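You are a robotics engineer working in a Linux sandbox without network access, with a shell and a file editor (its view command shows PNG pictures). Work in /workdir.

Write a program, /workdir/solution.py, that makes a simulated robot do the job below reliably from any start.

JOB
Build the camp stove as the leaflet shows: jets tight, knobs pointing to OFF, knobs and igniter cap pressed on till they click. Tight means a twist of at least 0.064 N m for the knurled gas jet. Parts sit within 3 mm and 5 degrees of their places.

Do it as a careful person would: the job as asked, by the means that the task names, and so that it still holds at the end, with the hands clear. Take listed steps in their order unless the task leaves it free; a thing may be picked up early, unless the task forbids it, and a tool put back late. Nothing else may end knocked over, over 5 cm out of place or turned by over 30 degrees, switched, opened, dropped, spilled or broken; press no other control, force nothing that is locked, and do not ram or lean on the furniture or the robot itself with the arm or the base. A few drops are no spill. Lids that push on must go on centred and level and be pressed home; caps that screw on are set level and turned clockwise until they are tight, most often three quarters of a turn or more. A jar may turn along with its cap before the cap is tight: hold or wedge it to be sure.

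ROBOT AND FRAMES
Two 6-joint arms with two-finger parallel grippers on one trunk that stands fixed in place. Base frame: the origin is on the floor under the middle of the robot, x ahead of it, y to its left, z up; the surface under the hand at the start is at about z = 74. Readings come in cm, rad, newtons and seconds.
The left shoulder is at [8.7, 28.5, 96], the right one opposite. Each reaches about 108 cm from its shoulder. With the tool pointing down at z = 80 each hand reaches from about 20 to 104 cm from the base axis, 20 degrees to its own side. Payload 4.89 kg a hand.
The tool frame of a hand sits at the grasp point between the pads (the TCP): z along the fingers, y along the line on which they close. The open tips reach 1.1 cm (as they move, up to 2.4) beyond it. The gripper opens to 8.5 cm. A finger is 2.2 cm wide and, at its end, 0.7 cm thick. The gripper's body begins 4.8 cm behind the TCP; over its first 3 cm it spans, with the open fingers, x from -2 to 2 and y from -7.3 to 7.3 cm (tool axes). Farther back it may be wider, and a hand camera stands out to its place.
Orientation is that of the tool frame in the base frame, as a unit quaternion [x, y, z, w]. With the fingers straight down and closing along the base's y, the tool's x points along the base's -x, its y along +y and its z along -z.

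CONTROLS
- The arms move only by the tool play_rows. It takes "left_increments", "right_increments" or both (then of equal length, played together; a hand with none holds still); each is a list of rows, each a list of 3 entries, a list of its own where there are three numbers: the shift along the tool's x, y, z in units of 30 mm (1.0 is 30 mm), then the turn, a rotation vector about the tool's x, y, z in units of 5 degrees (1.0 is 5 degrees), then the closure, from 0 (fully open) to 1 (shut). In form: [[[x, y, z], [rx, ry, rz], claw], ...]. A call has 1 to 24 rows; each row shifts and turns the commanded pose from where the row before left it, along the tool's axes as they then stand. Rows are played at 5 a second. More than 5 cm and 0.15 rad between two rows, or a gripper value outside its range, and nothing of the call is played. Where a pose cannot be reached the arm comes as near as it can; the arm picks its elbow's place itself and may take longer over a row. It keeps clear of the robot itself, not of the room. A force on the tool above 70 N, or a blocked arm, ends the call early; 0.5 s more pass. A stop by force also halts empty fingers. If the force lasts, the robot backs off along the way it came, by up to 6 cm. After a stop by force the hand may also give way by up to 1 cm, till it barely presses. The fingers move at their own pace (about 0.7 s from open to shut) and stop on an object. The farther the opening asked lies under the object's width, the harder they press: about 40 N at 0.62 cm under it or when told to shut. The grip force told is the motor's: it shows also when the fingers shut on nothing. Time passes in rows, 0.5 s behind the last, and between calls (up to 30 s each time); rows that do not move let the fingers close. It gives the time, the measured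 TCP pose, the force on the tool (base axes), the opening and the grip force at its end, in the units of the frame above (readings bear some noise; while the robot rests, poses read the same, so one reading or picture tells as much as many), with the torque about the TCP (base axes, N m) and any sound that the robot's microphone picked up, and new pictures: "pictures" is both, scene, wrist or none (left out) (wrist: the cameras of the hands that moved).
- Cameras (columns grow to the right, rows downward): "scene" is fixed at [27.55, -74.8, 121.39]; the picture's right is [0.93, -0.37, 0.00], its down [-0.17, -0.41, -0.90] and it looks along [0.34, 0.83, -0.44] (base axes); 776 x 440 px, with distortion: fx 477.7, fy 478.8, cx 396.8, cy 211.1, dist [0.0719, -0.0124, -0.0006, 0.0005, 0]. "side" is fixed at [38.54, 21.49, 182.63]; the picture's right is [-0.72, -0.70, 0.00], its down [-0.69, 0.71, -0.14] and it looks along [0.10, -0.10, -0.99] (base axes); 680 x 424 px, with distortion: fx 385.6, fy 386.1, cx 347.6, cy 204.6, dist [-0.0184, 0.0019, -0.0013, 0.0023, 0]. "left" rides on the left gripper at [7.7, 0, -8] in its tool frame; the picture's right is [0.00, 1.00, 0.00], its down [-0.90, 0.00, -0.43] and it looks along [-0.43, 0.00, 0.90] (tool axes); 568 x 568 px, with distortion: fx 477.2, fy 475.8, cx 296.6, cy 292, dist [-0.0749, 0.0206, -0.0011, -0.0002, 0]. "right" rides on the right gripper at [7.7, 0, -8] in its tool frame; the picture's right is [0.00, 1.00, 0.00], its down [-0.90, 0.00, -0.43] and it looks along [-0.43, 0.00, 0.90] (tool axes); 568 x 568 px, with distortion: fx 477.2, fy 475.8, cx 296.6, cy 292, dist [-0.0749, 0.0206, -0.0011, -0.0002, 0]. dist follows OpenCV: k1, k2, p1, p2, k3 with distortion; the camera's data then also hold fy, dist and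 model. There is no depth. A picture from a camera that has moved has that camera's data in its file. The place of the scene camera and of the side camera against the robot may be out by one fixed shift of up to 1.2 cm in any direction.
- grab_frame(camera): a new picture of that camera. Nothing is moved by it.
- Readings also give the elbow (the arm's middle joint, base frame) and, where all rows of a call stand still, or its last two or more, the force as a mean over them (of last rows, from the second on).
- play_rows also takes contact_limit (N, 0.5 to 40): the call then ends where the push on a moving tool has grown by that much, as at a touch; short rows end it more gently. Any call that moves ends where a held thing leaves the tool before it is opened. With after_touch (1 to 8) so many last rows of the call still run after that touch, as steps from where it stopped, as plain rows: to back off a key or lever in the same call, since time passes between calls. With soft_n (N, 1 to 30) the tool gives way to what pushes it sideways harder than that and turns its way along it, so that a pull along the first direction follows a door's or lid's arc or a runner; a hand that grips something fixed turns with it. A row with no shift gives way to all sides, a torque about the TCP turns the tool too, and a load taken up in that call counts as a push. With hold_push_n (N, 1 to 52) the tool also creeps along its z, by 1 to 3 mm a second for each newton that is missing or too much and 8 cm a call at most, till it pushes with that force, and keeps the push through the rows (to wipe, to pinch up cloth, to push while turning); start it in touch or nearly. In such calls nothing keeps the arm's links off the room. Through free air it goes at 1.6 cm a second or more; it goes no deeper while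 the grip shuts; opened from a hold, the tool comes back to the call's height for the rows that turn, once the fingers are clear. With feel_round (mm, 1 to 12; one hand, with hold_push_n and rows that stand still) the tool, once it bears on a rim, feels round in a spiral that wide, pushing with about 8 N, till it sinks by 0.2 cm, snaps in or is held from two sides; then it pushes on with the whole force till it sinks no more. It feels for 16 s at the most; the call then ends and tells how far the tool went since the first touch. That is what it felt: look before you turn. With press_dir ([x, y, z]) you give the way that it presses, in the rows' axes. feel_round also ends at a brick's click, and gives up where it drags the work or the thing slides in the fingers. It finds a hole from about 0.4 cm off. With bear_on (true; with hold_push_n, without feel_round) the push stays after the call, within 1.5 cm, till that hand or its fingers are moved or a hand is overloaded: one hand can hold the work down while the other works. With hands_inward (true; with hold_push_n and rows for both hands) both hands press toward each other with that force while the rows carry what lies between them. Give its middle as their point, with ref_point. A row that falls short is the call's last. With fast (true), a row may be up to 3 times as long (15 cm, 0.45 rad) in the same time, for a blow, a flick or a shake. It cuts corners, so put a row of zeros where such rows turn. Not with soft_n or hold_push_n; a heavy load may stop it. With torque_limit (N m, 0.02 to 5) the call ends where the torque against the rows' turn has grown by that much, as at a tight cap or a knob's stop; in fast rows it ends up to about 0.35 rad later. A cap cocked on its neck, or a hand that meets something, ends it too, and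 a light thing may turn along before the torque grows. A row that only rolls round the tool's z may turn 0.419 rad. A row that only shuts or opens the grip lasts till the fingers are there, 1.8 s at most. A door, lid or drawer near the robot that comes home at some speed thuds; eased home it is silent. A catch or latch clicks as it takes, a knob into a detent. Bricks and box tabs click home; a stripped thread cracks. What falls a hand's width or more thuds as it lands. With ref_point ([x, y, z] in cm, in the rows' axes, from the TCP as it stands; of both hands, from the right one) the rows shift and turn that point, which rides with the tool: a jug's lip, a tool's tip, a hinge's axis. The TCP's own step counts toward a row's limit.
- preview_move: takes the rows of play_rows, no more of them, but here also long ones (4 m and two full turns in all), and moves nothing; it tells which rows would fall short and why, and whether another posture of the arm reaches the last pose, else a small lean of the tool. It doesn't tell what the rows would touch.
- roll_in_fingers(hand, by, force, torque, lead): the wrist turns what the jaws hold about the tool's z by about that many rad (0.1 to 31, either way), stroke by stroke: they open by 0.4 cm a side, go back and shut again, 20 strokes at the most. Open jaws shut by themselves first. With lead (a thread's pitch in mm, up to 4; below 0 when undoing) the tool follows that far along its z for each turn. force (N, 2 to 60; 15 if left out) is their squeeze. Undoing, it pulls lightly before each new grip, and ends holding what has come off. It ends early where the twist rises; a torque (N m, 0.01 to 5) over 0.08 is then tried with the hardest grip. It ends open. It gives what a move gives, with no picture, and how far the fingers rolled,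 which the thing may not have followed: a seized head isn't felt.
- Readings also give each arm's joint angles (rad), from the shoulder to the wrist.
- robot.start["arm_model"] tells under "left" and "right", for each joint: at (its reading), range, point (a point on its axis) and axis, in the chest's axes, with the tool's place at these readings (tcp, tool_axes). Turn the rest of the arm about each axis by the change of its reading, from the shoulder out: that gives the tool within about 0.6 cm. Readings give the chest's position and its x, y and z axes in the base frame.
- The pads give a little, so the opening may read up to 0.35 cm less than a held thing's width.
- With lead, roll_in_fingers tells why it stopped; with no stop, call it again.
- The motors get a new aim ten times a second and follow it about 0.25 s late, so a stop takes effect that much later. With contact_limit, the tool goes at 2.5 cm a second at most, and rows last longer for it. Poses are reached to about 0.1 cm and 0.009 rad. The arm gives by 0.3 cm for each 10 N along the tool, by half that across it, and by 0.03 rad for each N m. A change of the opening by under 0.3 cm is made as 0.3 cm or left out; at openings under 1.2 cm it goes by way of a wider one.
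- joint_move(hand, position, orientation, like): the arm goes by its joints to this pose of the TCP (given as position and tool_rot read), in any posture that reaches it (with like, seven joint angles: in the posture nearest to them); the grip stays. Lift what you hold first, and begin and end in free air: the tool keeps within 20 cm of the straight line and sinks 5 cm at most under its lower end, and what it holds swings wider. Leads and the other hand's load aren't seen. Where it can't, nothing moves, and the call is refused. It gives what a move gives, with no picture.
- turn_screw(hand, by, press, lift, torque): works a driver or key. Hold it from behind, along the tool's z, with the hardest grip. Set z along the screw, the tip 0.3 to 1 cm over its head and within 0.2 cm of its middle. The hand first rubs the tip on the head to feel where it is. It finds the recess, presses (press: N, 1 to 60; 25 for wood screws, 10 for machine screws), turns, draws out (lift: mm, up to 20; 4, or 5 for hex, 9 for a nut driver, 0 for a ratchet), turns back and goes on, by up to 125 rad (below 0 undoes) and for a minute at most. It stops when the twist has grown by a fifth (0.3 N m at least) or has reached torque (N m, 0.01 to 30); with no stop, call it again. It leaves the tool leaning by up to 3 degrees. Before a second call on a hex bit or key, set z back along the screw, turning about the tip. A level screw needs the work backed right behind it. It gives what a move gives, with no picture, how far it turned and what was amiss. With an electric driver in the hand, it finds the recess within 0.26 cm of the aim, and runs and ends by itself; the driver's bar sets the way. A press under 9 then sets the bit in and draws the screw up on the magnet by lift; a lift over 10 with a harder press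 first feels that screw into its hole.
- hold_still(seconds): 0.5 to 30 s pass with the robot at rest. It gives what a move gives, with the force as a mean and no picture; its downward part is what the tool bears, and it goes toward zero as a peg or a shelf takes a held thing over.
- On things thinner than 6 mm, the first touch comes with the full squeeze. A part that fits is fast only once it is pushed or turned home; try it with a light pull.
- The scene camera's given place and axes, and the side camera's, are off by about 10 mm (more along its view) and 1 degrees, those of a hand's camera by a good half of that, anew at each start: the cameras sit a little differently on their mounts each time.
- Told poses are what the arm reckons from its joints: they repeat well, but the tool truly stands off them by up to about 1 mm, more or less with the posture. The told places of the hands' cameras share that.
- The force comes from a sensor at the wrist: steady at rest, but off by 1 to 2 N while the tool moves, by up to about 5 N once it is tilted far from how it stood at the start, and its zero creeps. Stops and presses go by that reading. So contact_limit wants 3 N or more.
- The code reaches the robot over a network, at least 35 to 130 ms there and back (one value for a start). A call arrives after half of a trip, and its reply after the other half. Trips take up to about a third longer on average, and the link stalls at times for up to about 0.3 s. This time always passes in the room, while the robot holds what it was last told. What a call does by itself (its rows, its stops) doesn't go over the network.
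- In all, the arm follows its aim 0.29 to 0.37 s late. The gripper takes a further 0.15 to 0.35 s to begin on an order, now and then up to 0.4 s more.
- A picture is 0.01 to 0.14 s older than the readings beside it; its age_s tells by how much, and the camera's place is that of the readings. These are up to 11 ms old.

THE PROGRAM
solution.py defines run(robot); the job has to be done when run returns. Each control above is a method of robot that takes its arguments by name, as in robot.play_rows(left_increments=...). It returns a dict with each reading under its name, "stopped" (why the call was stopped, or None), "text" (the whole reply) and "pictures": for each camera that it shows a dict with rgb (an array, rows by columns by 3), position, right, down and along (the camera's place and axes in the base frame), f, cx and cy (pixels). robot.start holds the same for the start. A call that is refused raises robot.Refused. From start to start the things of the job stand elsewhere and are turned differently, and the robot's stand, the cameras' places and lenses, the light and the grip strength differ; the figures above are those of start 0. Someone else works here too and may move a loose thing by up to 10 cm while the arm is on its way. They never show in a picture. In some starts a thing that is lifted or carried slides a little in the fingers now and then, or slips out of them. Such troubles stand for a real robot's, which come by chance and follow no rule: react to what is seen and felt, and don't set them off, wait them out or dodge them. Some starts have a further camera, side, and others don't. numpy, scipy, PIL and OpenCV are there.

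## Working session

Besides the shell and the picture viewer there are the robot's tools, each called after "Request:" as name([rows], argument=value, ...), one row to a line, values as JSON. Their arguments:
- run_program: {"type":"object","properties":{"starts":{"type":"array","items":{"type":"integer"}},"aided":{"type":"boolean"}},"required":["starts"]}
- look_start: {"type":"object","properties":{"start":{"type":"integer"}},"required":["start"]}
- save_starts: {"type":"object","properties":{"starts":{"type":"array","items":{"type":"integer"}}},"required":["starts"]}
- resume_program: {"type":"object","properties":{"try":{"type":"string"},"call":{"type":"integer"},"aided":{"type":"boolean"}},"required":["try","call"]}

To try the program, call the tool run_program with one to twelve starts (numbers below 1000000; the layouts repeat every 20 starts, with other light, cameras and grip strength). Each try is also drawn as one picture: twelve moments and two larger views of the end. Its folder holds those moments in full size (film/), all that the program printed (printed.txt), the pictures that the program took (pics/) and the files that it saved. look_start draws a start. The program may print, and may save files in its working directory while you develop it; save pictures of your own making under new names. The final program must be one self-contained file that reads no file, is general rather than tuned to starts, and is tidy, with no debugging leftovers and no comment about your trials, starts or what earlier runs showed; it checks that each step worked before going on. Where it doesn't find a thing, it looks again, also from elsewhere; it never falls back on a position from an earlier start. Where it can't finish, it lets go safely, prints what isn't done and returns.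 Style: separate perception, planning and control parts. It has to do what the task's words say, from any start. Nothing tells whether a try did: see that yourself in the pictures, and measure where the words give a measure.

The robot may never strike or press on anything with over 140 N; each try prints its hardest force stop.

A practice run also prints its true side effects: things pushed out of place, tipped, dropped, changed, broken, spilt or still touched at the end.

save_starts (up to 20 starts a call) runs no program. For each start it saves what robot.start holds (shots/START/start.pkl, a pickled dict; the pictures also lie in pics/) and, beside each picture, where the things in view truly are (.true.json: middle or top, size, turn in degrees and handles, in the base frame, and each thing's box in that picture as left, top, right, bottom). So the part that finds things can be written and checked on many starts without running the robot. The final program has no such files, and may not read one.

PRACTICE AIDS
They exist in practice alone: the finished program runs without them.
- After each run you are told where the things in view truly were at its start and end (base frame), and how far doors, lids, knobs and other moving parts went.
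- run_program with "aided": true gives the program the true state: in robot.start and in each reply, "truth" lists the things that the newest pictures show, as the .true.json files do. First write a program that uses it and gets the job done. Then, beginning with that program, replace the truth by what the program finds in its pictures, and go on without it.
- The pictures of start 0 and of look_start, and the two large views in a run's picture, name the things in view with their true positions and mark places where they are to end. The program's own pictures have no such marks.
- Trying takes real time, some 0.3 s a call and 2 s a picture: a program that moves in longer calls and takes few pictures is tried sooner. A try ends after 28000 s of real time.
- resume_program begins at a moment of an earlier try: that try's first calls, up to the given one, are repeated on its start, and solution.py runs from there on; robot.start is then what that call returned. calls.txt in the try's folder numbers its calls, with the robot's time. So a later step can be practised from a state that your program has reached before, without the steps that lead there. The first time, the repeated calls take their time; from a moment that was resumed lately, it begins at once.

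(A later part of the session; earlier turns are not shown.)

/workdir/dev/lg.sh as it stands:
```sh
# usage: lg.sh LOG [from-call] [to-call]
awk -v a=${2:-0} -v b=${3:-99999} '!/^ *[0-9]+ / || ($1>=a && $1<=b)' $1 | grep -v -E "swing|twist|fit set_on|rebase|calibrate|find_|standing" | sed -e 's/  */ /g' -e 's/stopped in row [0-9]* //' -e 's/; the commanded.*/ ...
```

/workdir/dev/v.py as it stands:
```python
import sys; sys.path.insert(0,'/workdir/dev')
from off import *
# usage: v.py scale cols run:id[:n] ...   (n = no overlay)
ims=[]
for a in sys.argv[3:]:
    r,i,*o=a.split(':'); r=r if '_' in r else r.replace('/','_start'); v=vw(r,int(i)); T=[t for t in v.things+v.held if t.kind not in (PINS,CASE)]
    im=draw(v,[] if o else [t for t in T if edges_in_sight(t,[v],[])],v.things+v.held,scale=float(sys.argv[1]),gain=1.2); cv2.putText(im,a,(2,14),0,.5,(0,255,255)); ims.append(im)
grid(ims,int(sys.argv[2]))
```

```bash
cd /workdir; sh dev/lg.sh runs/018_start21/log.txt 270 790 | grep -v -E "fit (review|locate|reach_round|inspect)|around|LOSE|STOP FAKE" | cut -c1-150
```

```text
273 SETBACK the part slipped out of the fingers ['set_on', 'travel', 'follow', 'play']
273 ===== long pot bar 2 try 1 real 892
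287 ANYWHERE long pot bar v76-80 mid [69.05 9.18 81.95] z [0.14 0.01 0.99] y [ 0.99 0.04 -0.14] m0.54
297 ANYWHERE long pot bar v81-85 mid [69.01 9.16 81.94] z [0.16 0 0.99] y [-0.99 -0.04 0.16] m0.50
297 bring left ODD w0.4 from [69.83 4.7 85.9 17.43 94.78] to [ 81.55 34.79 81.71 15. -179.21] cost 4.8 STOPOVER [77.07 34.73 74.5 0 0.79]
302 touch left 3.13 h 0.33 f [1.3 2.7 0.7]
302 SETBACK the long pot bar is caught ['attempt', 'install', 'bring', 'lift']
302 ===== long pot bar 2 try 2 real 965
302 PARK
303 PUT_BY [77.07 34.73 74.5 0 0.79]
307 touch left 1.32 h -3.37 f [2.5 1.6 1.1]
308 rub h -3.47 f [ 1.37 1.65 -0.25]
309 touch left 1.09 h -3.60 f [ 1.6 1.6 -0.9]
310 rub h -3.69 f [ 1.43 1.55 -0.53]
311 touch left 0.96 h -3.72 f [1.5 1.4 0.8]
312 rub h -3.87 f [ 1.32 1.47 -0.62]
313 touch left 0.78 h -3.91 f [1.9 1.6 0.5]
336 bring left usual from [ 82.02 34.82 81.72 0 -178.98] to [68.89 4.24 86.02 0 92.33] cost 2.7 
346 touch left 0.43 h 0.03 f [ 0.7 1. -0.1]
355 ===== long pot bar 1 try 0 real 1143
359 bring left usual from [ 77.21 27.52 81.72 0 -178.92] to [69.3 -6.83 86.02 0 92.28] cost 2.0 
368 touch left 1.05 h 0.65 f [ 0.9 1.5 -0.4]
369 rub h 0.66 f [1.67 2.22 1.99]
371 touch left 1.06 h 0.66 f [ 1.4 1.8 -0.2]
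372 rub h 0.67 f [1.06 0.52 1.35]
373 touch left 1.07 h 0.67 f [ 0.9 0.6 -0.9]
374 rub h 0.68 f [1.23 1.93 1.55]
376 touch left 1.08 h 0.68 f [ 1.3 1.4 -0.7]
397 ===== short pot bar 2 try 0 real 1343
401 bring left usual from [ 80.85 24.02 81.72 0 -178.95] to [ 72.24 9.33 86.02 0 -177.65] cost 1.7 
411 touch left 0.41 h 0.02 f [ 0.4 1. -0.5]
420 ===== short pot bar 1 try 0 real 1405
424 bring left usual from [ 80.72 31.22 81.72 0 -178.99] to [ 72.93 -6.71 86.02 0 -177.77] cost 1.9 
430 SETBACK the part slipped out of the fingers ['set_on', 'travel', 'follow', 'play']
430 ===== short pot bar 1 try 1 real 1429
436 ASTRAY [ 74.53 -4.8 103.54 21.09 180 ] [ 74.33 -4.64 103.55 20.61 -179.74] []
447 ANYWHERE short pot bar v112-116 mid [69.83 -6.82 82.64] z [ 0.15 0 0.99] y [ 0.04 -1. -0.01] m0.54
458 ANYWHERE short pot bar v117-121 mid [69.77 -6.83 82.62] z [0.15 0 0.99] y [ 0.04 -1. 0 ] m0.53
458 bring left ODD w0.4 from [ 72.15 -6.75 86.37 8.56 -177.88] to [ 78.99 31.2 81.77 0 -178.67] cost 4.1 STOPOVER [77.19 31.16 74.5 0 1.33]
464 PUT_BY [77.19 31.16 74.5 0 1.33]
469 touch left 0.60 h -4.09 f [ 0.1 1.3 -0.1]
470 rub h -4.15 f [-0.82 1.18 1.53]
471 touch left 0.47 h -4.20 f [ 0.1 1.5 -1.4]
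475 ===== short pot bar 1 try 2 real 1562
480 bring left usual from [ 79.21 31.09 81.72 0 -179.14] to [ 71.39 -6.76 86.02 0 -177.61] cost 2.7 
489 touch left 1.18 h 0.78 f [-0.1 1.3 -0.1]
490 rub h 0.78 f [0.67 1.59 1.82]
491 touch left 1.17 h 0.77 f [0.5 1. 0.1]
492 rub h 0.77 f [0.54 2.44 1.76]
494 touch left 1.17 h 0.77 f [0.5 1.4 0.2]
495 rub h 0.76 f [-0.56 2.11 1.48]
497 touch left 1.16 h 0.76 f [ 0.2 1.2 -0.2]
506 ===== igniter cap 1 try 0 real 1732
509 bring left usual from [ 51.33 20.92 76.81 0 165. ] to [ 60.42 0.81 81.61 0 152.41] cost 0.0 
518 touch left 0.51 h 0.11 f [0.1 1.3 0.1]
525 touch left 1.32 h z82.92 f [0 1.4 0.7]
529 TEXT ['heard: snap']
529 pressed [-6. 5.3 21.9] snap
530 ===== knob 2 try 0 real 1793
533 read_arrow [ 65.06 35.47 74. 0 -88.75] 0.77
533 bring left usual from [ 65.06 35.47 76.83 0 -148.75] to [60.12 8.85 81.63 0 32.34] cost 0.5 
539 TEXT ['heard: thud']
539 SETBACK the part slipped out of the fingers ['set_on', 'travel', 'follow', 'play']
539 ===== knob 2 try 1 real 1815
553 read_arrow [ 64.3 42.33 74.1 0.23 -143.61] 0.67
553 read_arrow [64.31 42.33 75.82 0.25 0 ] 0.00
553 ANYWHERE knob v134-138 mid [64.31 42.33 74.99] z [ 0 0 1.] y [ 0.59 -0.81 0 ] m0.63
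563 read_arrow [ 64.34 42.35 74.06 1.89 -144.46] 0.69
563 read_arrow [64.33 42.3 75.78 1.85 -0.01] 0.00
563 ANYWHERE knob v139-143 mid [64.33 42.33 74.95] z [-0.01 -0.03 1. ] y [ 0.58 -0.81 -0.02] m0.50
566 read_arrow [ 64.34 42.31 74. 0 -144.48] 0.78
566 bring left usual from [ 64.34 42.31 76.83 0 -69.48] to [ 60.12 8.85 81.63 0 167.34] cost 0.4 
576 touch left 1.31 h 0.91 f [ 0.2 1.2 -0.4]
577 STOP (left hand): it sank and bears again, or is held from two sides
577 TEXT ['the left tool went since the first touch: [-0.1, -0.08, 0.02]']
577 hole h 0.12 at [-7.97 -7.5 0.12]
578 touch left 0.54 h 0.12 f [ 0.7 1.7 -0.3]
582 read_arrow [60.05 8.75 78.9 0 91.25] 0.76
585 touch left 1.20 h z83.14 f [-0.1 1.8 0.8]
588 TEXT ['heard: snap']
588 pressed [-4.2 3.7 18.3] snap
589 ===== knob 1 try 0 real 1978
593 read_arrow [ 49.49 -23.94 74. 0 175.39] 0.77
593 bring right usual from [ 49.49 -23.94 76.83 0 -124.61] to [ 60.78 -7.14 81.63 0 152.34] cost 0.1 
602 touch left 1.38 h 0.98 f [-0.8 -0.4 1.8]
603 STOP (right hand): it sank and bears again, or is held from two sides
603 TEXT ['the right tool went since the first touch: [-0.06, -0.07, -0.85]']
603 hole h 0.14 at [ 8.05 -7.4 0.14]
604 touch left 0.54 h 0.14 f [-0.6 -0.7 2.6]
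608 read_arrow [60.78 -7.16 78.9 0 95.34] 0.73
611 touch left 1.05 h z83.11 f [-0.5 -0.1 2.5]
616 TEXT ['heard: snap']
616 pressed [-10.1 -2.4 33.1] snap
617 ===== wind shield 4 try 0 real 2079
622 bring right usual from [ 81.74 -28.48 84.02 0 169.64] to [ 77.22 -6.31 88.31 0 -87.64] cost 2.2 
627 STOP (right hand): the held thing left the tool
627 SETBACK the part slipped out of the fingers ['rise', 'move', 'follow', 'play']
627 ===== wind shield 4 try 1 real 2100
631 SETBACK FAKE: the held thing left the tool ['look_at', 'travel', 'follow', 'play']
641 ANYWHERE wind shield v155-158 mid [ 81.69 -28.41 79.19] z [0 0 1.] y [ 0.18 0.98 0 ] m0.62
652 ANYWHERE wind shield v159-163 mid [ 81.65 -28.45 79.19] z [0 0.01 1. ] y [ 0.18 0.98 -0.01] m0.60
657 bring right usual from [ 81.69 -28.44 84.01 0 169.63] to [77.22 -6.31 88.31 0 92.36] cost 2.6 
667 touch left 0.41 h -0.01 f [-0.6 0 1.5]
712 ===== wind shield 3 try 0 real 2346
716 bring right usual from [ 79.77 -39.03 84.01 0 169.72] to [ 76.55 9.23 88.31 0 -87.57] cost 1.5 
722 SETBACK the part slipped out of the fingers ['set_on', 'travel', 'follow', 'play']
722 ===== wind shield 3 try 1 real 2371
724 ASTRAY [ 43. -46. 117. 0 -180.] [ 43.01 -46.06 116.65 0.49 -179.77] []
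737 ANYWHERE wind shield v178-182 mid [76.89 -6.36 83.48] z [-0.12 -0.01 0.99] y [0.99 0.04 0.12] m0.68
740 ASTRAY [ 82.2 -8.74 100.03 21.09 135. ] [ 82.25 -8.72 100.29 21.05 135. ] []
750 ANYWHERE wind shield v183-187 mid [76.81 -6.35 83.48] z [-0.11 0 0.99] y [0.99 0.04 0.11] m0.61
750 bring right ODD w0.3 HOOK from [ 77.54 -10.17 89. 18.5 92.38] to [ 83.53 -39.73 85.11 0 169.72] cost 10.9 STOPOVER [ 79.75 -39.04 74.5 0 -10.28]
755 SETBACK the wind shield is caught ['install', 'bring', 'take', 'reach_round']
755 ===== wind shield 3 try 2 real 2455
769 ANYWHERE wind shield v188-192 mid [77.66 -6.31 83.46] z [0.11 0.01 0.99] y [ 0.99 0.04 -0.11] m0.60
781 ANYWHERE wind shield v193-197 mid [77.64 -6.33 83.49] z [0.11 0.01 0.99] y [ 0.99 0.04 -0.11] m0.61
781 bring right ODD w0.3 HOOK from [77.05 -6.36 89.01 18.64 92.43] to [ 79.81 -38.97 85.11 0 169.61] cost 9.6 STOPOVER [ 79.81 -38.97 74.5 0 -10.39]
786 SETBACK the wind shield is caught ['install', 'bring', 'take', 'reach_round']
786 ===== wind shield 3 try 3 real 2547
```

```bash
cd /workdir; F='fit (review|locate|reach_round|inspect)|around|LOSE|STOP FAKE|read_arrow|ASTRAY|TEXT'; sh dev/lg.sh runs/018_start23/log.txt 505 800 | grep -v -E "$F" | cut -c1-150 | head -30; echo ...; sh dev/lg.sh runs/018_start23/log.txt 3020 3120 | grep -v -E "$F" | cut -c1-150;  echo ...; sh dev/lg.sh runs/018_start23/log.txt 3300 3700 | grep -E "=====|SETBACK|bring|DRAG|Trace|Error" | cut -c1-130
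```

```text
510 SETBACK the part slipped out of the fingers ['set_on', 'travel', 'follow', 'play']
510 ===== short pot bar 1 try 1 real 1461
524 ANYWHERE short pot bar v132-136 mid [84.51 38.48 78.28] z [-0.19 -0.02 -0.98] y [-0.16 0.99 0.01] m0.29
535 ANYWHERE short pot bar v137-141 mid [85.26 38.63 77.26] z [0 0 -1.] y [-0.15 0.99 0 ] m0.31
546 ANYWHERE short pot bar v142-146 mid [85.02 38.56 77.28] z [ 0.01 0.02 -1. ] y [ 0.14 -0.99 -0.01] m0.29
556 ANYWHERE short pot bar v147-151 m0.00
566 ANYWHERE short pot bar v152-156 m0.00
576 ANYWHERE short pot bar v157-161 m0.00
588 ANYWHERE short pot bar v162-166 mid [ 88.95 -20.9 77.51] z [ 0.44 0.09 -0.89] y [0.88 0.14 0.45] m0.31
599 ANYWHERE short pot bar v167-171 mid [ 91.65 -21.35 77.36] z [-0.35 -0.05 -0.93] y [ 0.92 0.15 -0.36] m0.32
610 ANYWHERE short pot bar v172-176 mid [ 91.19 -16.97 77.25] z [-0.44 -0.07 -0.9 ] y [ 0.89 0.14 -0.44] m0.34
620 ANYWHERE short pot bar v177-181 m0.00
630 ANYWHERE short pot bar v182-186 mid [ 88.84 -23.33 77.19] z [ 0.58 0.16 -0.8 ] y [-0.79 -0.12 -0.6 ] m0.38
641 ANYWHERE short pot bar v187-191 mid [ 90.85 -17.09 77.48] z [-0.32 -0.05 -0.95] y [ 0.94 0.15 -0.32] m0.34
652 ANYWHERE short pot bar v192-196 mid [ 91.29 -20.42 77.47] z [-0.29 -0.05 -0.96] y [ 0.94 0.15 -0.3 ] m0.33
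662 ANYWHERE short pot bar v197-201 m0.00
673 ANYWHERE short pot bar v202-206 mid [87.57 17.55 78.69] z [ 0.99 0.08 -0.08] y [ 0.11 -0.78 0.62] m0.32
684 ANYWHERE short pot bar v207-211 m0.00
694 ANYWHERE short pot bar v212-216 mid [88.89 14.66 78.25] z [-0.79 -0.44 0.42] y [ 0.41 -0.9 -0.15] m0.26
705 ANYWHERE short pot bar v217-221 mid [94.14 15.08 76.93] z [ 0.02 -0.12 -0.99] y [-0.16 0.98 -0.12] m0.29
719 ANYWHERE short pot bar v222-226 mid [90.28 11.2 74.38] z [-0.15 0.99 -0.02] y [0 0.02 1. ] m0.36
729 ANYWHERE short pot bar v227-231 m0.00
739 ANYWHERE short pot bar v232-236 m0.00
751 ANYWHERE short pot bar v237-241 mid [ 89.76 -21.58 77.77] z [ 0.21 0.07 -0.98] y [-0.96 -0.15 -0.22] m0.42
762 ANYWHERE short pot bar v242-246 mid [ 91.62 -21.26 77.44] z [-0.35 -0.05 -0.94] y [ 0.92 0.15 -0.35] m0.32
773 ANYWHERE short pot bar v247-251 mid [ 91.37 -20.59 77.54] z [-0.31 -0.04 -0.95] y [-0.94 -0.15 0.31] m0.34
773 bring left ODD w1.0 from [ 88.89 -16.44 80.15 41.85 -171.25] to [ 48.05 32.89 76.71 30 -120 ] cost 21.9 STOPOVER [ 52.6 31.77 74.2 90 -30 ]
779 SETBACK the fingers did not close on the short pot bar ['install', 'bring', 'take', 'close_on']
779 ===== short pot bar 1 try 2 real 2109
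794 ANYWHERE short pot bar v252-256 mid [ 89.96 -17.31 77.73] z [ 0.04 -0.01 1. ] y [-0.99 -0.16 0.04] m0.33
...
3020 bring right usual from [ 70.01 -32.32 84.02 0 -151.43] to [ 70.27 8.56 88.31 0 -88.09] cost 2.6 
3026 SETBACK the part slipped out of the fingers ['set_on', 'travel', 'follow', 'play']
3026 ===== wind shield 3 try 1 real 8024
3039 ANYWHERE wind shield v1172-1176 mid [ 74.57 -17.88 78.8 ] z [0.9 0.43 0 ] y [-0.29 0.62 -0.73] m0.63
3050 ANYWHERE wind shield v1177-1181 mid [ 74.57 -17.94 78.83] z [0.91 0.42 0.01] y [-0.28 0.63 -0.73] m0.57
3050 bring left ODD w0.3 from [ 74.47 -12.71 83.39 60.43 168.99] to [ 63.62 27.82 81.4 45. -172.5 ] cost 6.9 STOPOVER [70.16 28.68 74.5 0 7.5 ]
3052 SETBACK there is no clear way ['bring', 'take', 'reach_round', 'travel']
3052 ===== wind shield 3 try 2 real 8123
3063 ANYWHERE wind shield v1182-1186 mid [70.5 -6.94 83.47] z [-0.14 0 0.99] y [0.99 0.03 0.14] m0.61
3073 ANYWHERE wind shield v1187-1191 mid [70.38 -6.95 83.49] z [-0.12 -0.01 0.99] y [0.99 0.04 0.12] m0.59
3073 bring left ODD w0.3 HOOK from [70.79 -3.09 89.02 18.29 92.12] to [ 65.4 35.32 85.11 0 -172.5 ] cost 10.1 STOPOVER [69.22 35.82 74.5 0 7.5 ]
3079 SETBACK the wind shield is caught ['install', 'bring', 'take', 'reach_round']
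3079 ===== wind shield 3 try 3 real 8221
3093 ANYWHERE wind shield v1192-1196 mid [71.1 -6.96 83.48] z [ 0.12 0 0.99] y [ 0.99 0.03 -0.12] m0.61
3104 ANYWHERE wind shield v1197-1201 mid [71.13 -6.99 83.51] z [0.1 0 0.99] y [ 0.99 0.03 -0.1 ] m0.61
3104 DRAG right [ 72.44 -4.61 90.69 33.23 180 ] way [-1. 6. 0.] cost 16.6
3108 touch left 1.43 h z90.58 f [-4.6 0.2 -0.7]
3112 touch left 0.46 h z90.32 f [-3.9 0.7 -2.5]
3116 ===== wind shield 3 try 4 real 8423
...
3315 bring right usual from [ 63.75 -31.63 83.97 15. -151.7 ] to [ 56.39 17.43 88.27 15. -178.47] cost 6.5 
3317 SETBACK the wind shield is not where it was ['install', 'bring', 'take', 'reach_round']
3317 ===== wind shield 2 try 1 real 9282
3346 bring right usual from [ 71.69 -35.54 84.02 0 -151.63] to [ 61.62 17.57 88.31 0 -178.47] cost 2.6 
3352 SETBACK the part slipped out of the fingers ['set_on', 'travel', 'follow', 'play']
3352 ===== wind shield 2 try 2 real 9373
3379 bring left ODD w0.3 from [ 62.54 13.04 88.36 33.95 -168.03] to [ 70.43 28.69 83.97 15. -172.17] cost 4.1 STOPOVER [70.07 28.6
3393 ===== wind shield 2 try 3 real 9502
3398 bring left usual from [ 72.51 28.96 84.01 0 -172.39] to [ 63.63 17.63 88.31 0 -178.45] cost 2.3 
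3401 SETBACK something is under the fingers ['install', 'bring', 'take', 'reach_round']
3401 ===== wind shield 2 try 4 real 9515
3426 bring left ODD w0.3 from [ 73.08 27.34 83.86 10.98 -172.2 ] to [ 72.92 29.01 84.01 0 -172.16] cost 2.7 STOPOVER [70.14 28.63 
3440 ===== wind shield 2 try 5 real 9630
3445 bring left ODD w0.3 from [ 69.56 27.2 83.73 31.01 -176.9 ] to [ 69.42 28.54 83.82 30 -172.17] cost 3.5 STOPOVER [70.12 28.63 
3459 ===== wind shield 2 try 6 real 9693
3464 bring left ODD w0.3 from [ 67.26 29.6 83.91 8.28 -172.08] to [ 67.36 28.22 84.01 0 -172.08] cost 4.0 STOPOVER [70.13 28.6 74.
3478 ===== wind shield 2 try 7 real 9762
3483 bring left ODD w0.3 from [ 65.17 29.32 83.73 30.96 -176.62] to [ 63.78 38.7 83.82 30 -172.02] cost 4.3 STOPOVER [68.62 39.38 
3497 ===== wind shield 2 try 8 real 9825
3502 bring left usual from [ 68.5 39.47 84.01 0 -171.91] to [ 61.63 17.58 88.31 0 -178.45] cost 1.5 
3539 ===== wind shield 1 try 0 real 9966
3539 bring right ODD w0.3 from [ 67.83 -28.16 83.95 6.77 -151.63] to [ 68.27 -29.2 84.01 0 -151.63] cost 1.6 STOPOVER [ 68.27 -29.
3554 ===== wind shield 1 try 1 real 10063
3559 bring right usual from [ 68.07 -28.97 84.01 0 -151.89] to [ 62.55 -16.65 88.31 0 -178.46] cost 0.6 
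```

```bash
cd /workdir; sh dev/lg.sh runs/018_start23/log.txt 495 525 | cut -c1-150;  python dev/v.py 0.8 3 018/23:132 018/23:133 018/23:134 018/23:135 018/23:136 018/23:147
```

```text
499 fit inspect bar v128 [ 0.05 0 0 0.01 0 0 ] m0.75
500 ===== short pot bar 1 try 0 real 1441
504 fit locate rack v129-130 [-0.02 0 0 0 0 0.02] m0.68
504 fit locate bar v129-130 [ 0.01 0 0 -0.13 0 0 ] m0.45
504 bring left usual from [ 72.68 36.28 81.72 0 -172.15] to [ 66.46 -7.31 86.02 0 -178. ] cost 2.0 
506 fit reach_round bar v131 [ 0.06 -0.01 0 0.19 0 0 ] m0.67
510 STOP FAKE: the held thing left the tool
510 TEXT ['heard: thud']
510 LOSE short pot bar [69.08 35.78 88.35 0.12 8.02]
510 SETBACK the part slipped out of the fingers ['set_on', 'travel', 'follow', 'play']
510 ===== short pot bar 1 try 1 real 1461
524 around [69.08 35.78 77. ] v132-136
524 fit review rack v132-136 [ 0.04 -0.01 0 0 0 -0.02] m0.65
524 ANYWHERE short pot bar v132-136 mid [84.51 38.48 78.28] z [-0.19 -0.02 -0.98] y [-0.16 0.99 0.01] m0.29
```

View /tmp/g.png

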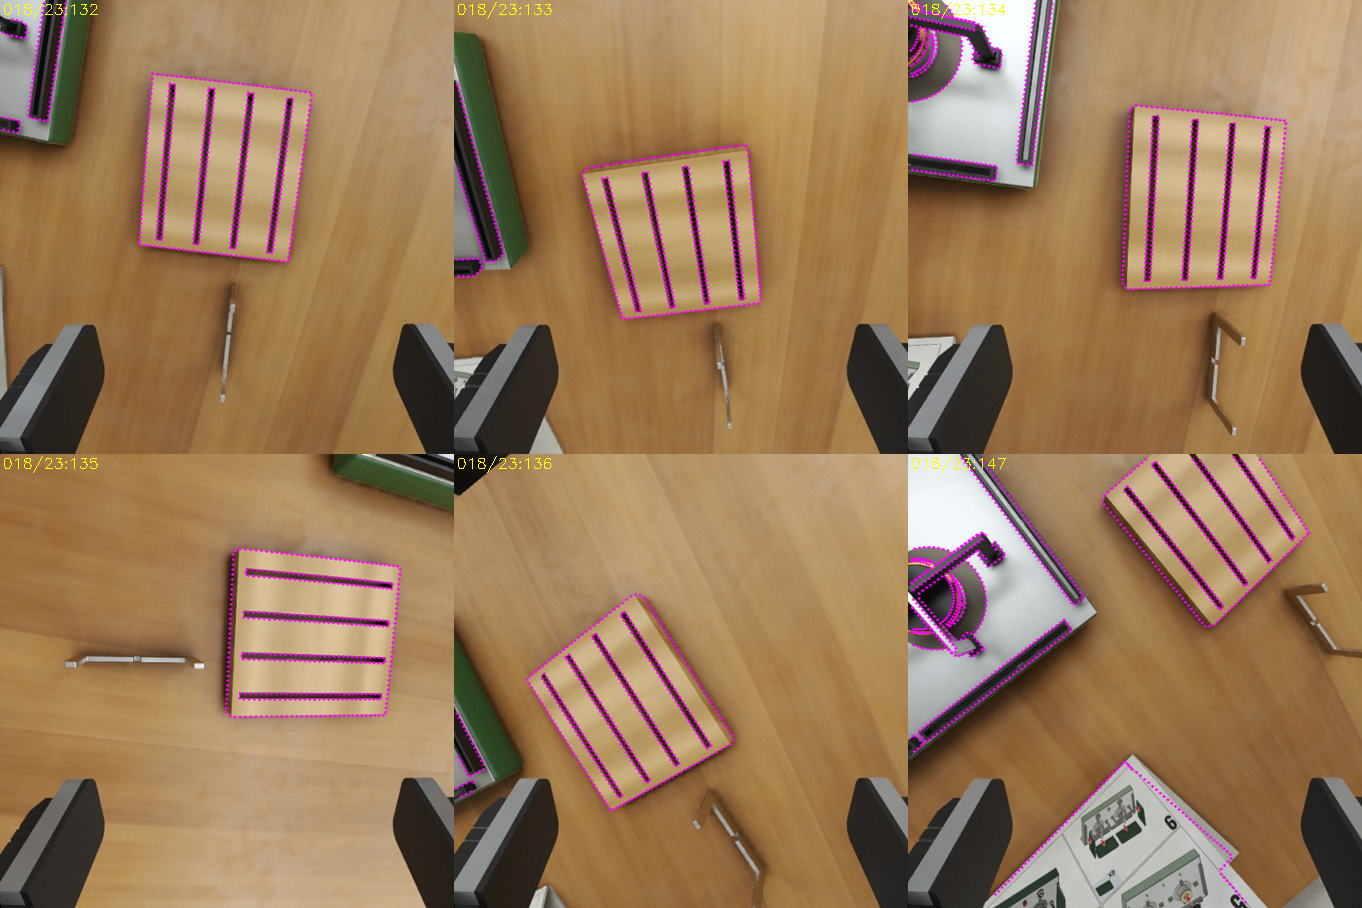

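```bash
cd /workdir; F='fit (review|locate|reach_round|inspect)|around|LOSE|STOP FAKE|read_arrow|ASTRAY|TEXT'; sh dev/lg.sh runs/018_start24/log.txt 605 640 | grep -v -E "$F" | cut -c1-150; sh dev/lg.sh runs/018_start24/log.txt 885 1100 | grep -v -E "$F" | cut -c1-150 | head -24;  echo ...; sh dev/lg.sh runs/018_start26/log.txt 455 775 | grep -v -E "$F|=====" | cut -c1-150 | awk '!/ANYWHERE/ || ++n%2==0'
```

```text
607 bring right usual from [ 80.54 -32.61 83.82 30 -176.65] to [ 91.77 -7.16 88.12 30 -82.05] cost 6.5 
613 SETBACK the part slipped out of the fingers ['set_on', 'travel', 'follow', 'play']
613 ===== wind shield 4 try 1 real 1920
625 ANYWHERE wind shield v146-150 mid [ 89.61 -14.91 76.81] z [-0.11 0.8 0.59] y [-0.08 0.59 -0.81] m0.66
636 ANYWHERE wind shield v151-155 mid [ 89.6 -14.91 76.83] z [-0.11 0.8 0.59] y [ 0.08 -0.59 0.81] m0.62
636 SETBACK the wind shield is out of reach ['_fill2', 'fill', 'attempt', 'install']
636 ===== wind shield 4 try 2 real 1992
889 SETBACK the part slipped out of the fingers ['set_on', 'travel', 'follow', 'play']
889 ===== wind shield 2 try 1 real 2870
902 ANYWHERE wind shield v249-253 mid [ 85.39 -23.96 80.73] z [0 0 1.] y [-0.08 1. 0 ] m0.62
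913 ANYWHERE wind shield v254-258 mid [ 85.37 -23.98 80.68] z [0 0.01 1. ] y [-0.08 1. -0.01] m0.61
913 bring left ODD w0.3 from [ 78.64 -24.49 86.05 29.86 -175.24] to [ 78.12 32.09 84.6 30 -176.04] cost 10.1 STOPOVER [84.86 32.56 74.5 0 3.96]
919 SETBACK the fingers did not close on the wind shield ['install', 'bring', 'take', 'close_on']
919 ===== wind shield 2 try 2 real 2988
933 ANYWHERE wind shield v259-263 mid [ 85.34 -23.57 80.73] z [0 0.01 1. ] y [-0.09 1. 0 ] m0.63
944 ANYWHERE wind shield v264-268 mid [ 85.28 -23.59 80.69] z [0 0 1.] y [-0.09 1. 0 ] m0.61
944 bring left ODD w0.3 HOOK from [ 81.33 -22.62 85.89 35.26 -174.96] to [ 81.27 28.7 85.11 0 -176.04] cost 10.8 STOPOVER [85.11 28.97 74.5 0 3.96]
951 PUT_BY [85.11 28.97 74.5 0 3.96]
957 touch left 0.89 h -3.82 f [-1.1 0.2 0.8]
958 rub h -3.88 f [-0.56 0.17 4.06]
959 touch left 0.85 h -3.88 f [-0.1 0.8 2.6]
960 rub h -3.94 f [-0.58 0.39 4.17]
961 touch left 0.80 h -3.94 f [-1. 0.6 2.1]
962 rub h -3.97 f [-2.22 -0.02 4.31]
964 touch left 0.74 h -3.97 f [-0.7 0 1.4]
968 ===== wind shield 2 try 3 real 3172
973 bring left ODD w0.3 from [ 84.79 27.54 83.92 8.13 -176.56] to [ 84.88 28.92 84.01 0 -176.56] cost 2.5 STOPOVER [84.88 28.92 74.5 0 3.44]
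978 PUT_BY [84.88 28.92 74.5 0 3.44]
983 touch left 0.90 h -3.80 f [-1.1 0.3 1.4]
984 rub h -3.81 f [-1.77 0.7 3.82]
985 touch left 0.89 h -3.81 f [-1. 0.9 1.8]
...
459 SETBACK the part slipped out of the fingers ['set_on', 'travel', 'follow', 'play']
487 ANYWHERE long pot bar v132-136 mid [78.5 7.87 81.94] z [-0.16 0 0.99] y [ 0.99 -0.02 0.16] m0.57
487 DRAG left [ 76.96 7.26 87.52 33.23 180 ] way [-6. -2. 0.] cost 5.3
491 touch left 1.43 h z87.42 f [ 0.5 -0.2 -0.5]
522 ANYWHERE long pot bar v142-146 mid [78.47 7.84 81.94] z [-0.15 0 0.99] y [ 0.99 -0.02 0.15] m0.56
522 DRAG left [ 77.51 8.89 87.79 30 120 ] way [-6. -2. 0.] cost 5.6
526 touch left 1.48 h z87.77 f [ 0.2 -0.5 1. ]
557 ANYWHERE long pot bar v152-156 mid [78.52 7.85 81.95] z [-0.16 0 0.99] y [-0.99 0.02 -0.16] m0.57
557 DRAG left [ 76.82 7.9 87.32 33.23 150 ] way [-6. -2. 0.] cost 5.7
561 touch left 1.52 h z87.31 f [ 0.3 -0.2 -1.5]
592 ANYWHERE long pot bar v162-166 mid [78.55 7.85 81.93] z [-0.17 0 0.99] y [ 0.99 -0.02 0.17] m0.55
592 DRAG right [ 76.99 7.24 87.51 33.23 180 ] way [-6. -2. 0.] cost 5.5
597 touch left 1.39 h z87.35 f [0.7 0 3.2]
627 ANYWHERE long pot bar v172-176 mid [78.53 7.86 81.94] z [-0.17 0 0.99] y [ 0.99 -0.02 0.17] m0.56
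627 DRAG left [ 76.97 7.24 87.51 33.23 180 ] way [-6. -2. 0.] cost 7.8
631 touch left 1.43 h z87.41 f [ 0.9 -0.6 -0.3]
661 ANYWHERE long pot bar v182-186 mid [78.51 7.83 81.95] z [-0.16 0 0.99] y [ 0.99 -0.01 0.16] m0.57
661 DRAG left [ 77.01 8.54 87.53 33.23 120 ] way [-6. -2. 0.] cost 7.2
665 touch left 0.83 h z86.83 f [ 1. -1. 0.2]
694 ANYWHERE long pot bar v192-196 mid [78.52 7.84 81.94] z [-0.17 0 0.99] y [ 0.99 -0.02 0.17] m0.56
694 DRAG right [ 76.96 8.47 87.31 33.23 -180 ] way [-4. -1. 0.] cost 6.3
698 touch left 1.60 h z87.38 f [1.1 0.3 1.2]
728 ANYWHERE long pot bar v202-206 mid [78.51 7.8 81.93] z [-0.17 0 0.99] y [ 0.99 -0.02 0.17] m0.55
728 DRAG left [ 77.51 8.85 87.78 30 120 ] way [-6. -4. 0.] cost 7.4
732 touch left 1.49 h z87.76 f [ 0.7 -0.1 -0.4]
762 ANYWHERE long pot bar v212-216 mid [78.5 7.82 81.93] z [-0.16 0 0.99] y [ 0.99 -0.02 0.16] m0.57
762 DRAG right [ 77.27 7.62 87.54 21.09 -120 ] way [-4. -1. 0.] cost 6.1
767 touch left 1.42 h z87.42 f [ 0.5 -0.6 2.6]
771 IMPASSE a long pot bar could not be fitted: there is no good grip
```

```bash
cd /workdir && wc -l dev/p*.py && cat dev/p1_geometry.py
```

```text
   308 dev/p1_geometry.py
   613 dev/p2_perception.py
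   583 dev/p3_planning.py
   753 dev/p4_control.py
    43 dev/plancases.py
  2300 total
"""Build the camp stove as its leaflet shows.

The file has four parts: models of the things, perception (hand cameras only),
planning (reach, clearance, grasps, paths) and control (skills and the job).
Lengths are in cm, angles in degrees, forces in N, and poses are 4 x 4 matrices.
"""
import itertools
from contextlib import suppress
from dataclasses import dataclass, field, replace
from functools import cache

import cv2
import numpy as np
from numpy.linalg import inv, norm
from scipy.ndimage import gaussian_filter, gaussian_filter1d
from scipy.optimize import least_squares
from scipy.spatial import ConvexHull
from scipy.spatial.transform import Rotation


# ======================================================================== models

X, Y, Z = np.eye(3)


def shift(x=0.0, y=0.0, z=0.0):
    pose = np.eye(4)
    pose[:3, 3] = x, y, z
    return pose


def shifts(vectors):
    poses = np.tile(np.eye(4), (len(vectors), 1, 1))
    poses[:, :3, 3] = vectors
    return poses


def turn(axis, degrees):
    pose = np.eye(4)
    pose[:3, :3] = Rotation.from_rotvec(np.radians(degrees) * np.asarray(axis, float)).as_matrix()
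    return pose


def twist(steps):
    """The pose for three shifts and a rotation vector in degrees, or an array of such poses."""
    steps = np.asarray(steps, float)
    poses = np.tile(np.eye(4), steps.shape[:-1] + (1, 1))
    rotations = Rotation.from_rotvec(np.radians(steps[..., 3:]).reshape(-1, 3)).as_matrix()
    poses[..., :3, :3], poses[..., :3, 3] = rotations.reshape(steps.shape[:-1] + (3, 3)), steps[..., :3]
    return poses


def untwist(pose):
    return np.r_[pose[:3, 3], np.degrees(Rotation.from_matrix(pose[:3, :3]).as_rotvec())]


def moved(pose, points):
    return points @ np.swapaxes(pose[..., :3, :3], -1, -2) + pose[..., None, :3, 3]


def raised(pose, height):
    return shift(z=height) @ pose


def heading(pose):
    return np.degrees(np.arctan2(pose[1, 0], pose[0, 0]))


def lean(pose):
    return np.degrees(np.arccos(np.clip(pose[2, 2], -1, 1)))


def upright(pose):
    return shift(*pose[:3, 3]) @ turn(Z, heading(pose))


def unit(vectors):
    return vectors / (norm(vectors, axis=-1, keepdims=True) + 1e-12)


def ramp(values, low, high):
    return np.clip((values - low) / (high - low), 0, 1)


def circle(radius, x=0.0, y=0.0, z=0.0, count=40):
    angles = np.linspace(0, 2 * np.pi, count, endpoint=False)
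    radius = radius * (1 + np.pi ** 2 / (3 * count ** 2))
    return np.column_stack([x + radius * np.cos(angles), y + radius * np.sin(angles), np.full(count, z)])


class Convex:
    """A convex solid, kept both as corners and as bounding planes."""

    def __init__(self, corners):
        self.corners = np.array(corners, float)
        planes = np.unique(ConvexHull(self.corners).equations.round(5), axis=0)
        self.normals, self.offsets = planes[:, :3], planes[:, 3]

    def distance(self, points):
        return (points @ self.normals.T + self.offsets).max(-1)

    def entry(self, eye, points, pad):
        """Where the rays from eye enter the padded solid: 1 at the points, inf if they miss it."""
        slope = (points - eye) @ self.normals.T + 1e-12
        crossing = (pad - self.normals @ eye - self.offsets) / slope
        enter = np.where(slope < 0, crossing, -np.inf).max(1)
        leave = np.where(slope > 0, crossing, np.inf).min(1)
        return np.where((enter < leave) & (leave > 0), enter, np.inf)


def box(xs, ys, zs, pose=np.eye(4)):
    return Convex(moved(pose, np.array(list(itertools.product(xs, ys, zs)), float)))


def block(x, y, length, width, height):
    return box((x - length / 2, x + length / 2), (y - width / 2, y + width / 2), (0, height))


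def lathe(*profile):
    return Convex(np.vstack([circle(radius, z=z) for radius, z in profile]))


def disc(radius, bottom, top, bevel=0.09):
    return lathe((radius - bevel, bottom), (radius, bottom + bevel), (radius, top - bevel), (radius - bevel, top))


def sheet(thickness, *half_outline):
    return Convex([(side * x, face * thickness / 2, z)
                   for x, z in half_outline for side in (-1, 1) for face in (-1, 1)])


@dataclass
class Mark:
    """A closed line on a level face. sign is +1 if it is brighter outside, -1 if darker, else 0."""
    line: np.ndarray
    facing: int = 1
    sign: int = 0
    sunk: bool = False      # it lies in a hollow and shows only from steeply above


@dataclass(eq=False)
class Kind:
    """What a thing looks like, with its origin in the middle of its foot and z up."""
    name: str
    solids: list
    colour: str = ''
    marks: list = field(default_factory=list)
    width: float = 0.0      # between the pads when it is held
    tip_height: float = 0.0  # of the fingertips over its foot when it is held
    entry: float = 0.0      # height over its place at which it can first catch
    rest: float = 0.0       # height over its place when it is merely set on
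    topple: float = 0.0     # the lean from which it still falls back onto its foot
    flat: bool = False

    def __post_init__(self):
        self.corners = np.vstack([solid.corners for solid in self.solids])
        self.low, self.high = self.corners.min(0), self.corners.max(0)
        self.middle = (self.low + self.high) / 2
        self.radius = norm(self.corners - self.middle, axis=1).max()


@dataclass(eq=False)
class Thing:
    kind: Kind
    pose: np.ndarray

    @property
    def middle(self):
        return moved(self.pose, self.kind.middle[None])[0]

    @property
    def centred(self):
        return self.pose @ shift(*self.kind.middle)

    def turned(self, axis, degrees):
        """Its pose after a turn about one of its own axes through its middle."""
        return self.centred @ turn(axis, degrees) @ shift(*-self.kind.middle)

    def skin(self):
        """Points spread over a part."""
        kind = self.kind
        if kind.flat:
            points = np.array([(x, 0, z) for x in np.linspace(kind.low[0], kind.high[0], 15)
                               for z in np.linspace(0, kind.high[2], 9)])
            return moved(self.pose, points[Thing(kind, np.eye(4)).distance(points) < 0.01])
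        return moved(self.pose, np.vstack([solid.corners[::3] for solid in kind.solids]))

    def distance(self, points):
        local = moved(inv(self.pose), points)
        return np.min([solid.distance(local) for solid in self.kind.solids], axis=0)

    def hides(self, eye, points, pad):
        """Which of the points it hides from the eye."""
        rays, to_middle = unit(points - eye), self.middle - eye
        near = norm(np.cross(rays, to_middle), axis=1) < self.kind.radius + pad
        hidden = np.zeros(len(points), bool)
        if near.any():
            back = inv(self.pose)
            eye, points = moved(back, eye[None])[0], moved(back, points[near])
            limit = 1 - (0.1 + 3 * pad) / norm(points - eye, axis=1)
            hidden[near] = np.any([solid.entry(eye, points, pad) < limit for solid in self.kind.solids], axis=0)
        return hidden


def gaps(points, radii, things):
    """For each set of spheres, the least distance to the things, up to 3 cm."""
    least = np.full(points.shape[:2], 3.0)
    radii = np.broadcast_to(radii, least.shape)
    for thing in things:
        near = ((points - thing.middle) ** 2).sum(2) < (thing.kind.radius + radii + 3) ** 2
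        if near.any():
            least[near] = np.minimum(least[near], thing.distance(points[near]) - radii[near])
    return least.min(1)


def rectangle(length, width, y=0.0, z=0.0):
    return np.array([(a * length / 2, y + b * width / 2, z) for a, b in ((-1, -1), (1, -1), (1, 1), (-1, 1))])


def rack(name, slot_width):
    return Kind(name, [block(0, 0, 16, 14.6, 2.0)], 'any',
                [Mark(rectangle(14.6, slot_width, slot[1, 3], 2.0), sign=1) for slot in SLOTS])


def pot_bar(name, length, colour, entry):
    end = length / 2
    legs = [box(xs, (-0.2, 0.2), (0, 4.9)) for xs in ((-end, 1 - end), (end - 1, end))]
    beam = sheet(0.4, (end, 4.9), (end, 6.1), (end - 0.3, 6.4))
    return Kind(name, [beam] + legs, colour, [Mark(rectangle(length - 0.6, 0.4, z=6.4))],
                width=0.4, tip_height=4.8, entry=entry, flat=True)


JET = Kind('gas jet', [lathe((0.63, 0), (0.69, 0.08), (0.69, 1.04), (0.37, 1.38))], 'brass',
           [Mark(circle(0.39, z=1.38), sign=-1), Mark(circle(0.33), facing=-1, sign=1)],
           width=1.4, tip_height=0.3, entry=0.65, rest=0.4, topple=24)
CUP = Kind('burner cup', [disc(2.2, 0, 2.4)], 'steel',
           [Mark(circle(2.17, z=2.35)), Mark(circle(1.65, z=2.4)), Mark(circle(0.8, z=0.95), sunk=True),
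            Mark(circle(2.17, z=0.05), facing=-1), Mark(circle(0.85), facing=-1)],
           width=4.4, tip_height=1.2, entry=1.4, topple=42)
RING = Kind('flame ring', [disc(2.6, 0.6, 1.5), disc(1.5, 0, 0.7)], 'brass',
            [Mark(circle(2.58, z=1.43)), Mark(circle(1.13, z=1.5)),
             Mark(circle(2.58, z=0.67), facing=-1), Mark(circle(1.5), facing=-1), Mark(circle(1.1), facing=-1)],
            width=5.2, tip_height=0.5, entry=0.6, topple=60)
COVER = Kind('burner cover', [disc(2.3, 0.6, 1.5), disc(1.0, 0, 0.7)], 'dark', [Mark(circle(0.97), facing=-1)],
             width=4.6, tip_height=0.75, entry=0.6, topple=60)
LONG_BAR = pot_bar('long pot bar', 12.6, 'dark', entry=1.0)
SHORT_BAR = pot_bar('short pot bar', 10.0, 'steel', entry=1.5)
CAP = Kind('igniter cap', [lathe((0.83, 0), (0.89, 0.08), (0.89, 1.3), (0.7, 1.5))], 'red',
           [Mark(circle(0.35), facing=-1, sign=1)], width=1.8, tip_height=0.4, entry=1.05, rest=0.1, topple=24)
KNOB = Kind('knob', [lathe((1.48, 0), (1.58, 0.1), (1.58, 1.62), (1.42, 1.78))], 'dark',
            [Mark(circle(0.35), facing=-1, sign=1)], width=3.2, tip_height=0.5, entry=1.05, rest=0.1, topple=42)
SHIELD = Kind('wind shield', [sheet(0.3, (7, 0), (7, 8.6), (6.1, 9.5))], 'green', [Mark(rectangle(12.2, 0.3, z=9.5))],
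              width=0.3, tip_height=7.1, entry=1.4, flat=True)
ARROW = Kind('arrow', [Convex([(x, y, z) for x, y in ((1.45, 0), (-0.2, 0.47), (-0.2, -0.47)) for z in (1.79, 1.8)])], 'white')

# The stove's origin is in the middle of its deck, x to its right, y to its back.
TABLE_HEIGHT, DECK_HEIGHT = 74.0, 4.8
BURNERS = [shift(x, 1.2) for x in (-8, 8)]
CONTROLS = [(-8, -7.4), (0, -7.4), (8, -7.4)]
CASE = Kind('stove case', [box((-18, 18), (-10, 10), (-DECK_HEIGHT, 0))], 'pale', [Mark(rectangle(36, 20))])
FITTINGS = Kind(
    'stove fittings',
    [block(x + side * 5.8, 1.2, 1.65, 1.05, 1.0) for x in (-8, 8) for side in (-1, 1)]
    + [block(x, 1.2 + side * 4.5, 1.05, 1.65, 1.0) for x in (-8, 8) for side in (-1, 1)]
    + [block(side * 7.8, 9.1, 14.7, 1.0, 1.4) for side in (-1, 1)]
    + [block(side * 17.1, 0.8, 1.0, 14.7, 1.4) for side in (-1, 1)], 'black',
    [Mark(circle(radius, x, 1.2, count=72), sign=sign) for x in (-8, 8) for radius, sign in ((2.4, -1), (3.99, 1))])
PINS = Kind('stove pins', [block(x, y, 0.6, 0.6, 1.05) for x, y in CONTROLS]
            + [block(x, 1.2, 0.6, 0.6, 0.65) for x in (-8, 8)] + [box((18, 19.8), (3, 7), (-3.6, -1.4))])
SLOTS = [shift(0, y, 0.5) for y in (-5.4, -1.8, 1.8, 5.4)]
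BAR_RACK, SHIELD_RACK = rack('bar rack', 0.52), rack('shield rack', 0.42)
SLOT_DEPTH = 1.5
RACKS = {SHIELD_RACK: [SHIELD] * 4, BAR_RACK: [SHORT_BAR, LONG_BAR] * 2}
LEAFLET = Kind('leaflet', [box((0, 0.4), (-21, 21), (0, 30), turn(Y, 30)), box((1.5, 19), (-21, 21), (0, 0.2))], 'pale')
TABLE = Kind('table', [box((0, 130), (-100, 100), (-20, 0))])   # its origin is on the front edge

# The leaflet's steps in order: each kind of part and its places on the stove.
STEPS = [
    (JET, BURNERS),
    (CUP, BURNERS),
    (RING, [raised(burner, 1.8) for burner in BURNERS]),
    (COVER, [raised(burner, 2.7) for burner in BURNERS]),
    (LONG_BAR, BURNERS),
    (SHORT_BAR, [burner @ turn(Z, 90) for burner in BURNERS]),
    (CAP, [shift(*CONTROLS[1])]),
    (KNOB, [shift(*CONTROLS[i]) @ turn(Z, 180) for i in (0, 2)]),
    (SHIELD, [shift(7.8, 9.1), shift(-7.8, 9.1), shift(-17.1, 0.8) @ turn(Z, 90), shift(17.1, 0.8) @ turn(Z, 90)]),
]

JET_TORQUE = 0.064  # N m
FULL_OPENING = 8.5
TOOL_DOWN = turn(Y, 180)
CAMERA_ON_TOOL = shift(7.7, 0, -8) @ turn(Y, -25.5) @ turn(Z, 90)


def tip_reach(opening):
    """How far the fingertips stand out beyond the grasp point; they swing on parallel links."""
    return 1.1 + 0.95 * (np.sqrt(5.715 ** 2 - (opening / 2 - 0.51) ** 2) - 4.32)


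def fingers(opening):
    """The two fingers as a camera sees them, in the tool's frame."""
    tip, inner = tip_reach(opening), opening / 2
    solids = []
    for side in (-1, 1):
        solids.append(box((-1.1, 1.1), (side * inner, side * (inner + 1.4)), (tip - 3.8, tip)))
        solids.append(box((-2, 2), (side * (inner - 0.3), side * (inner + 3.2)), (-8, tip - 3.8)))
    return Kind('fingers', solids)
```

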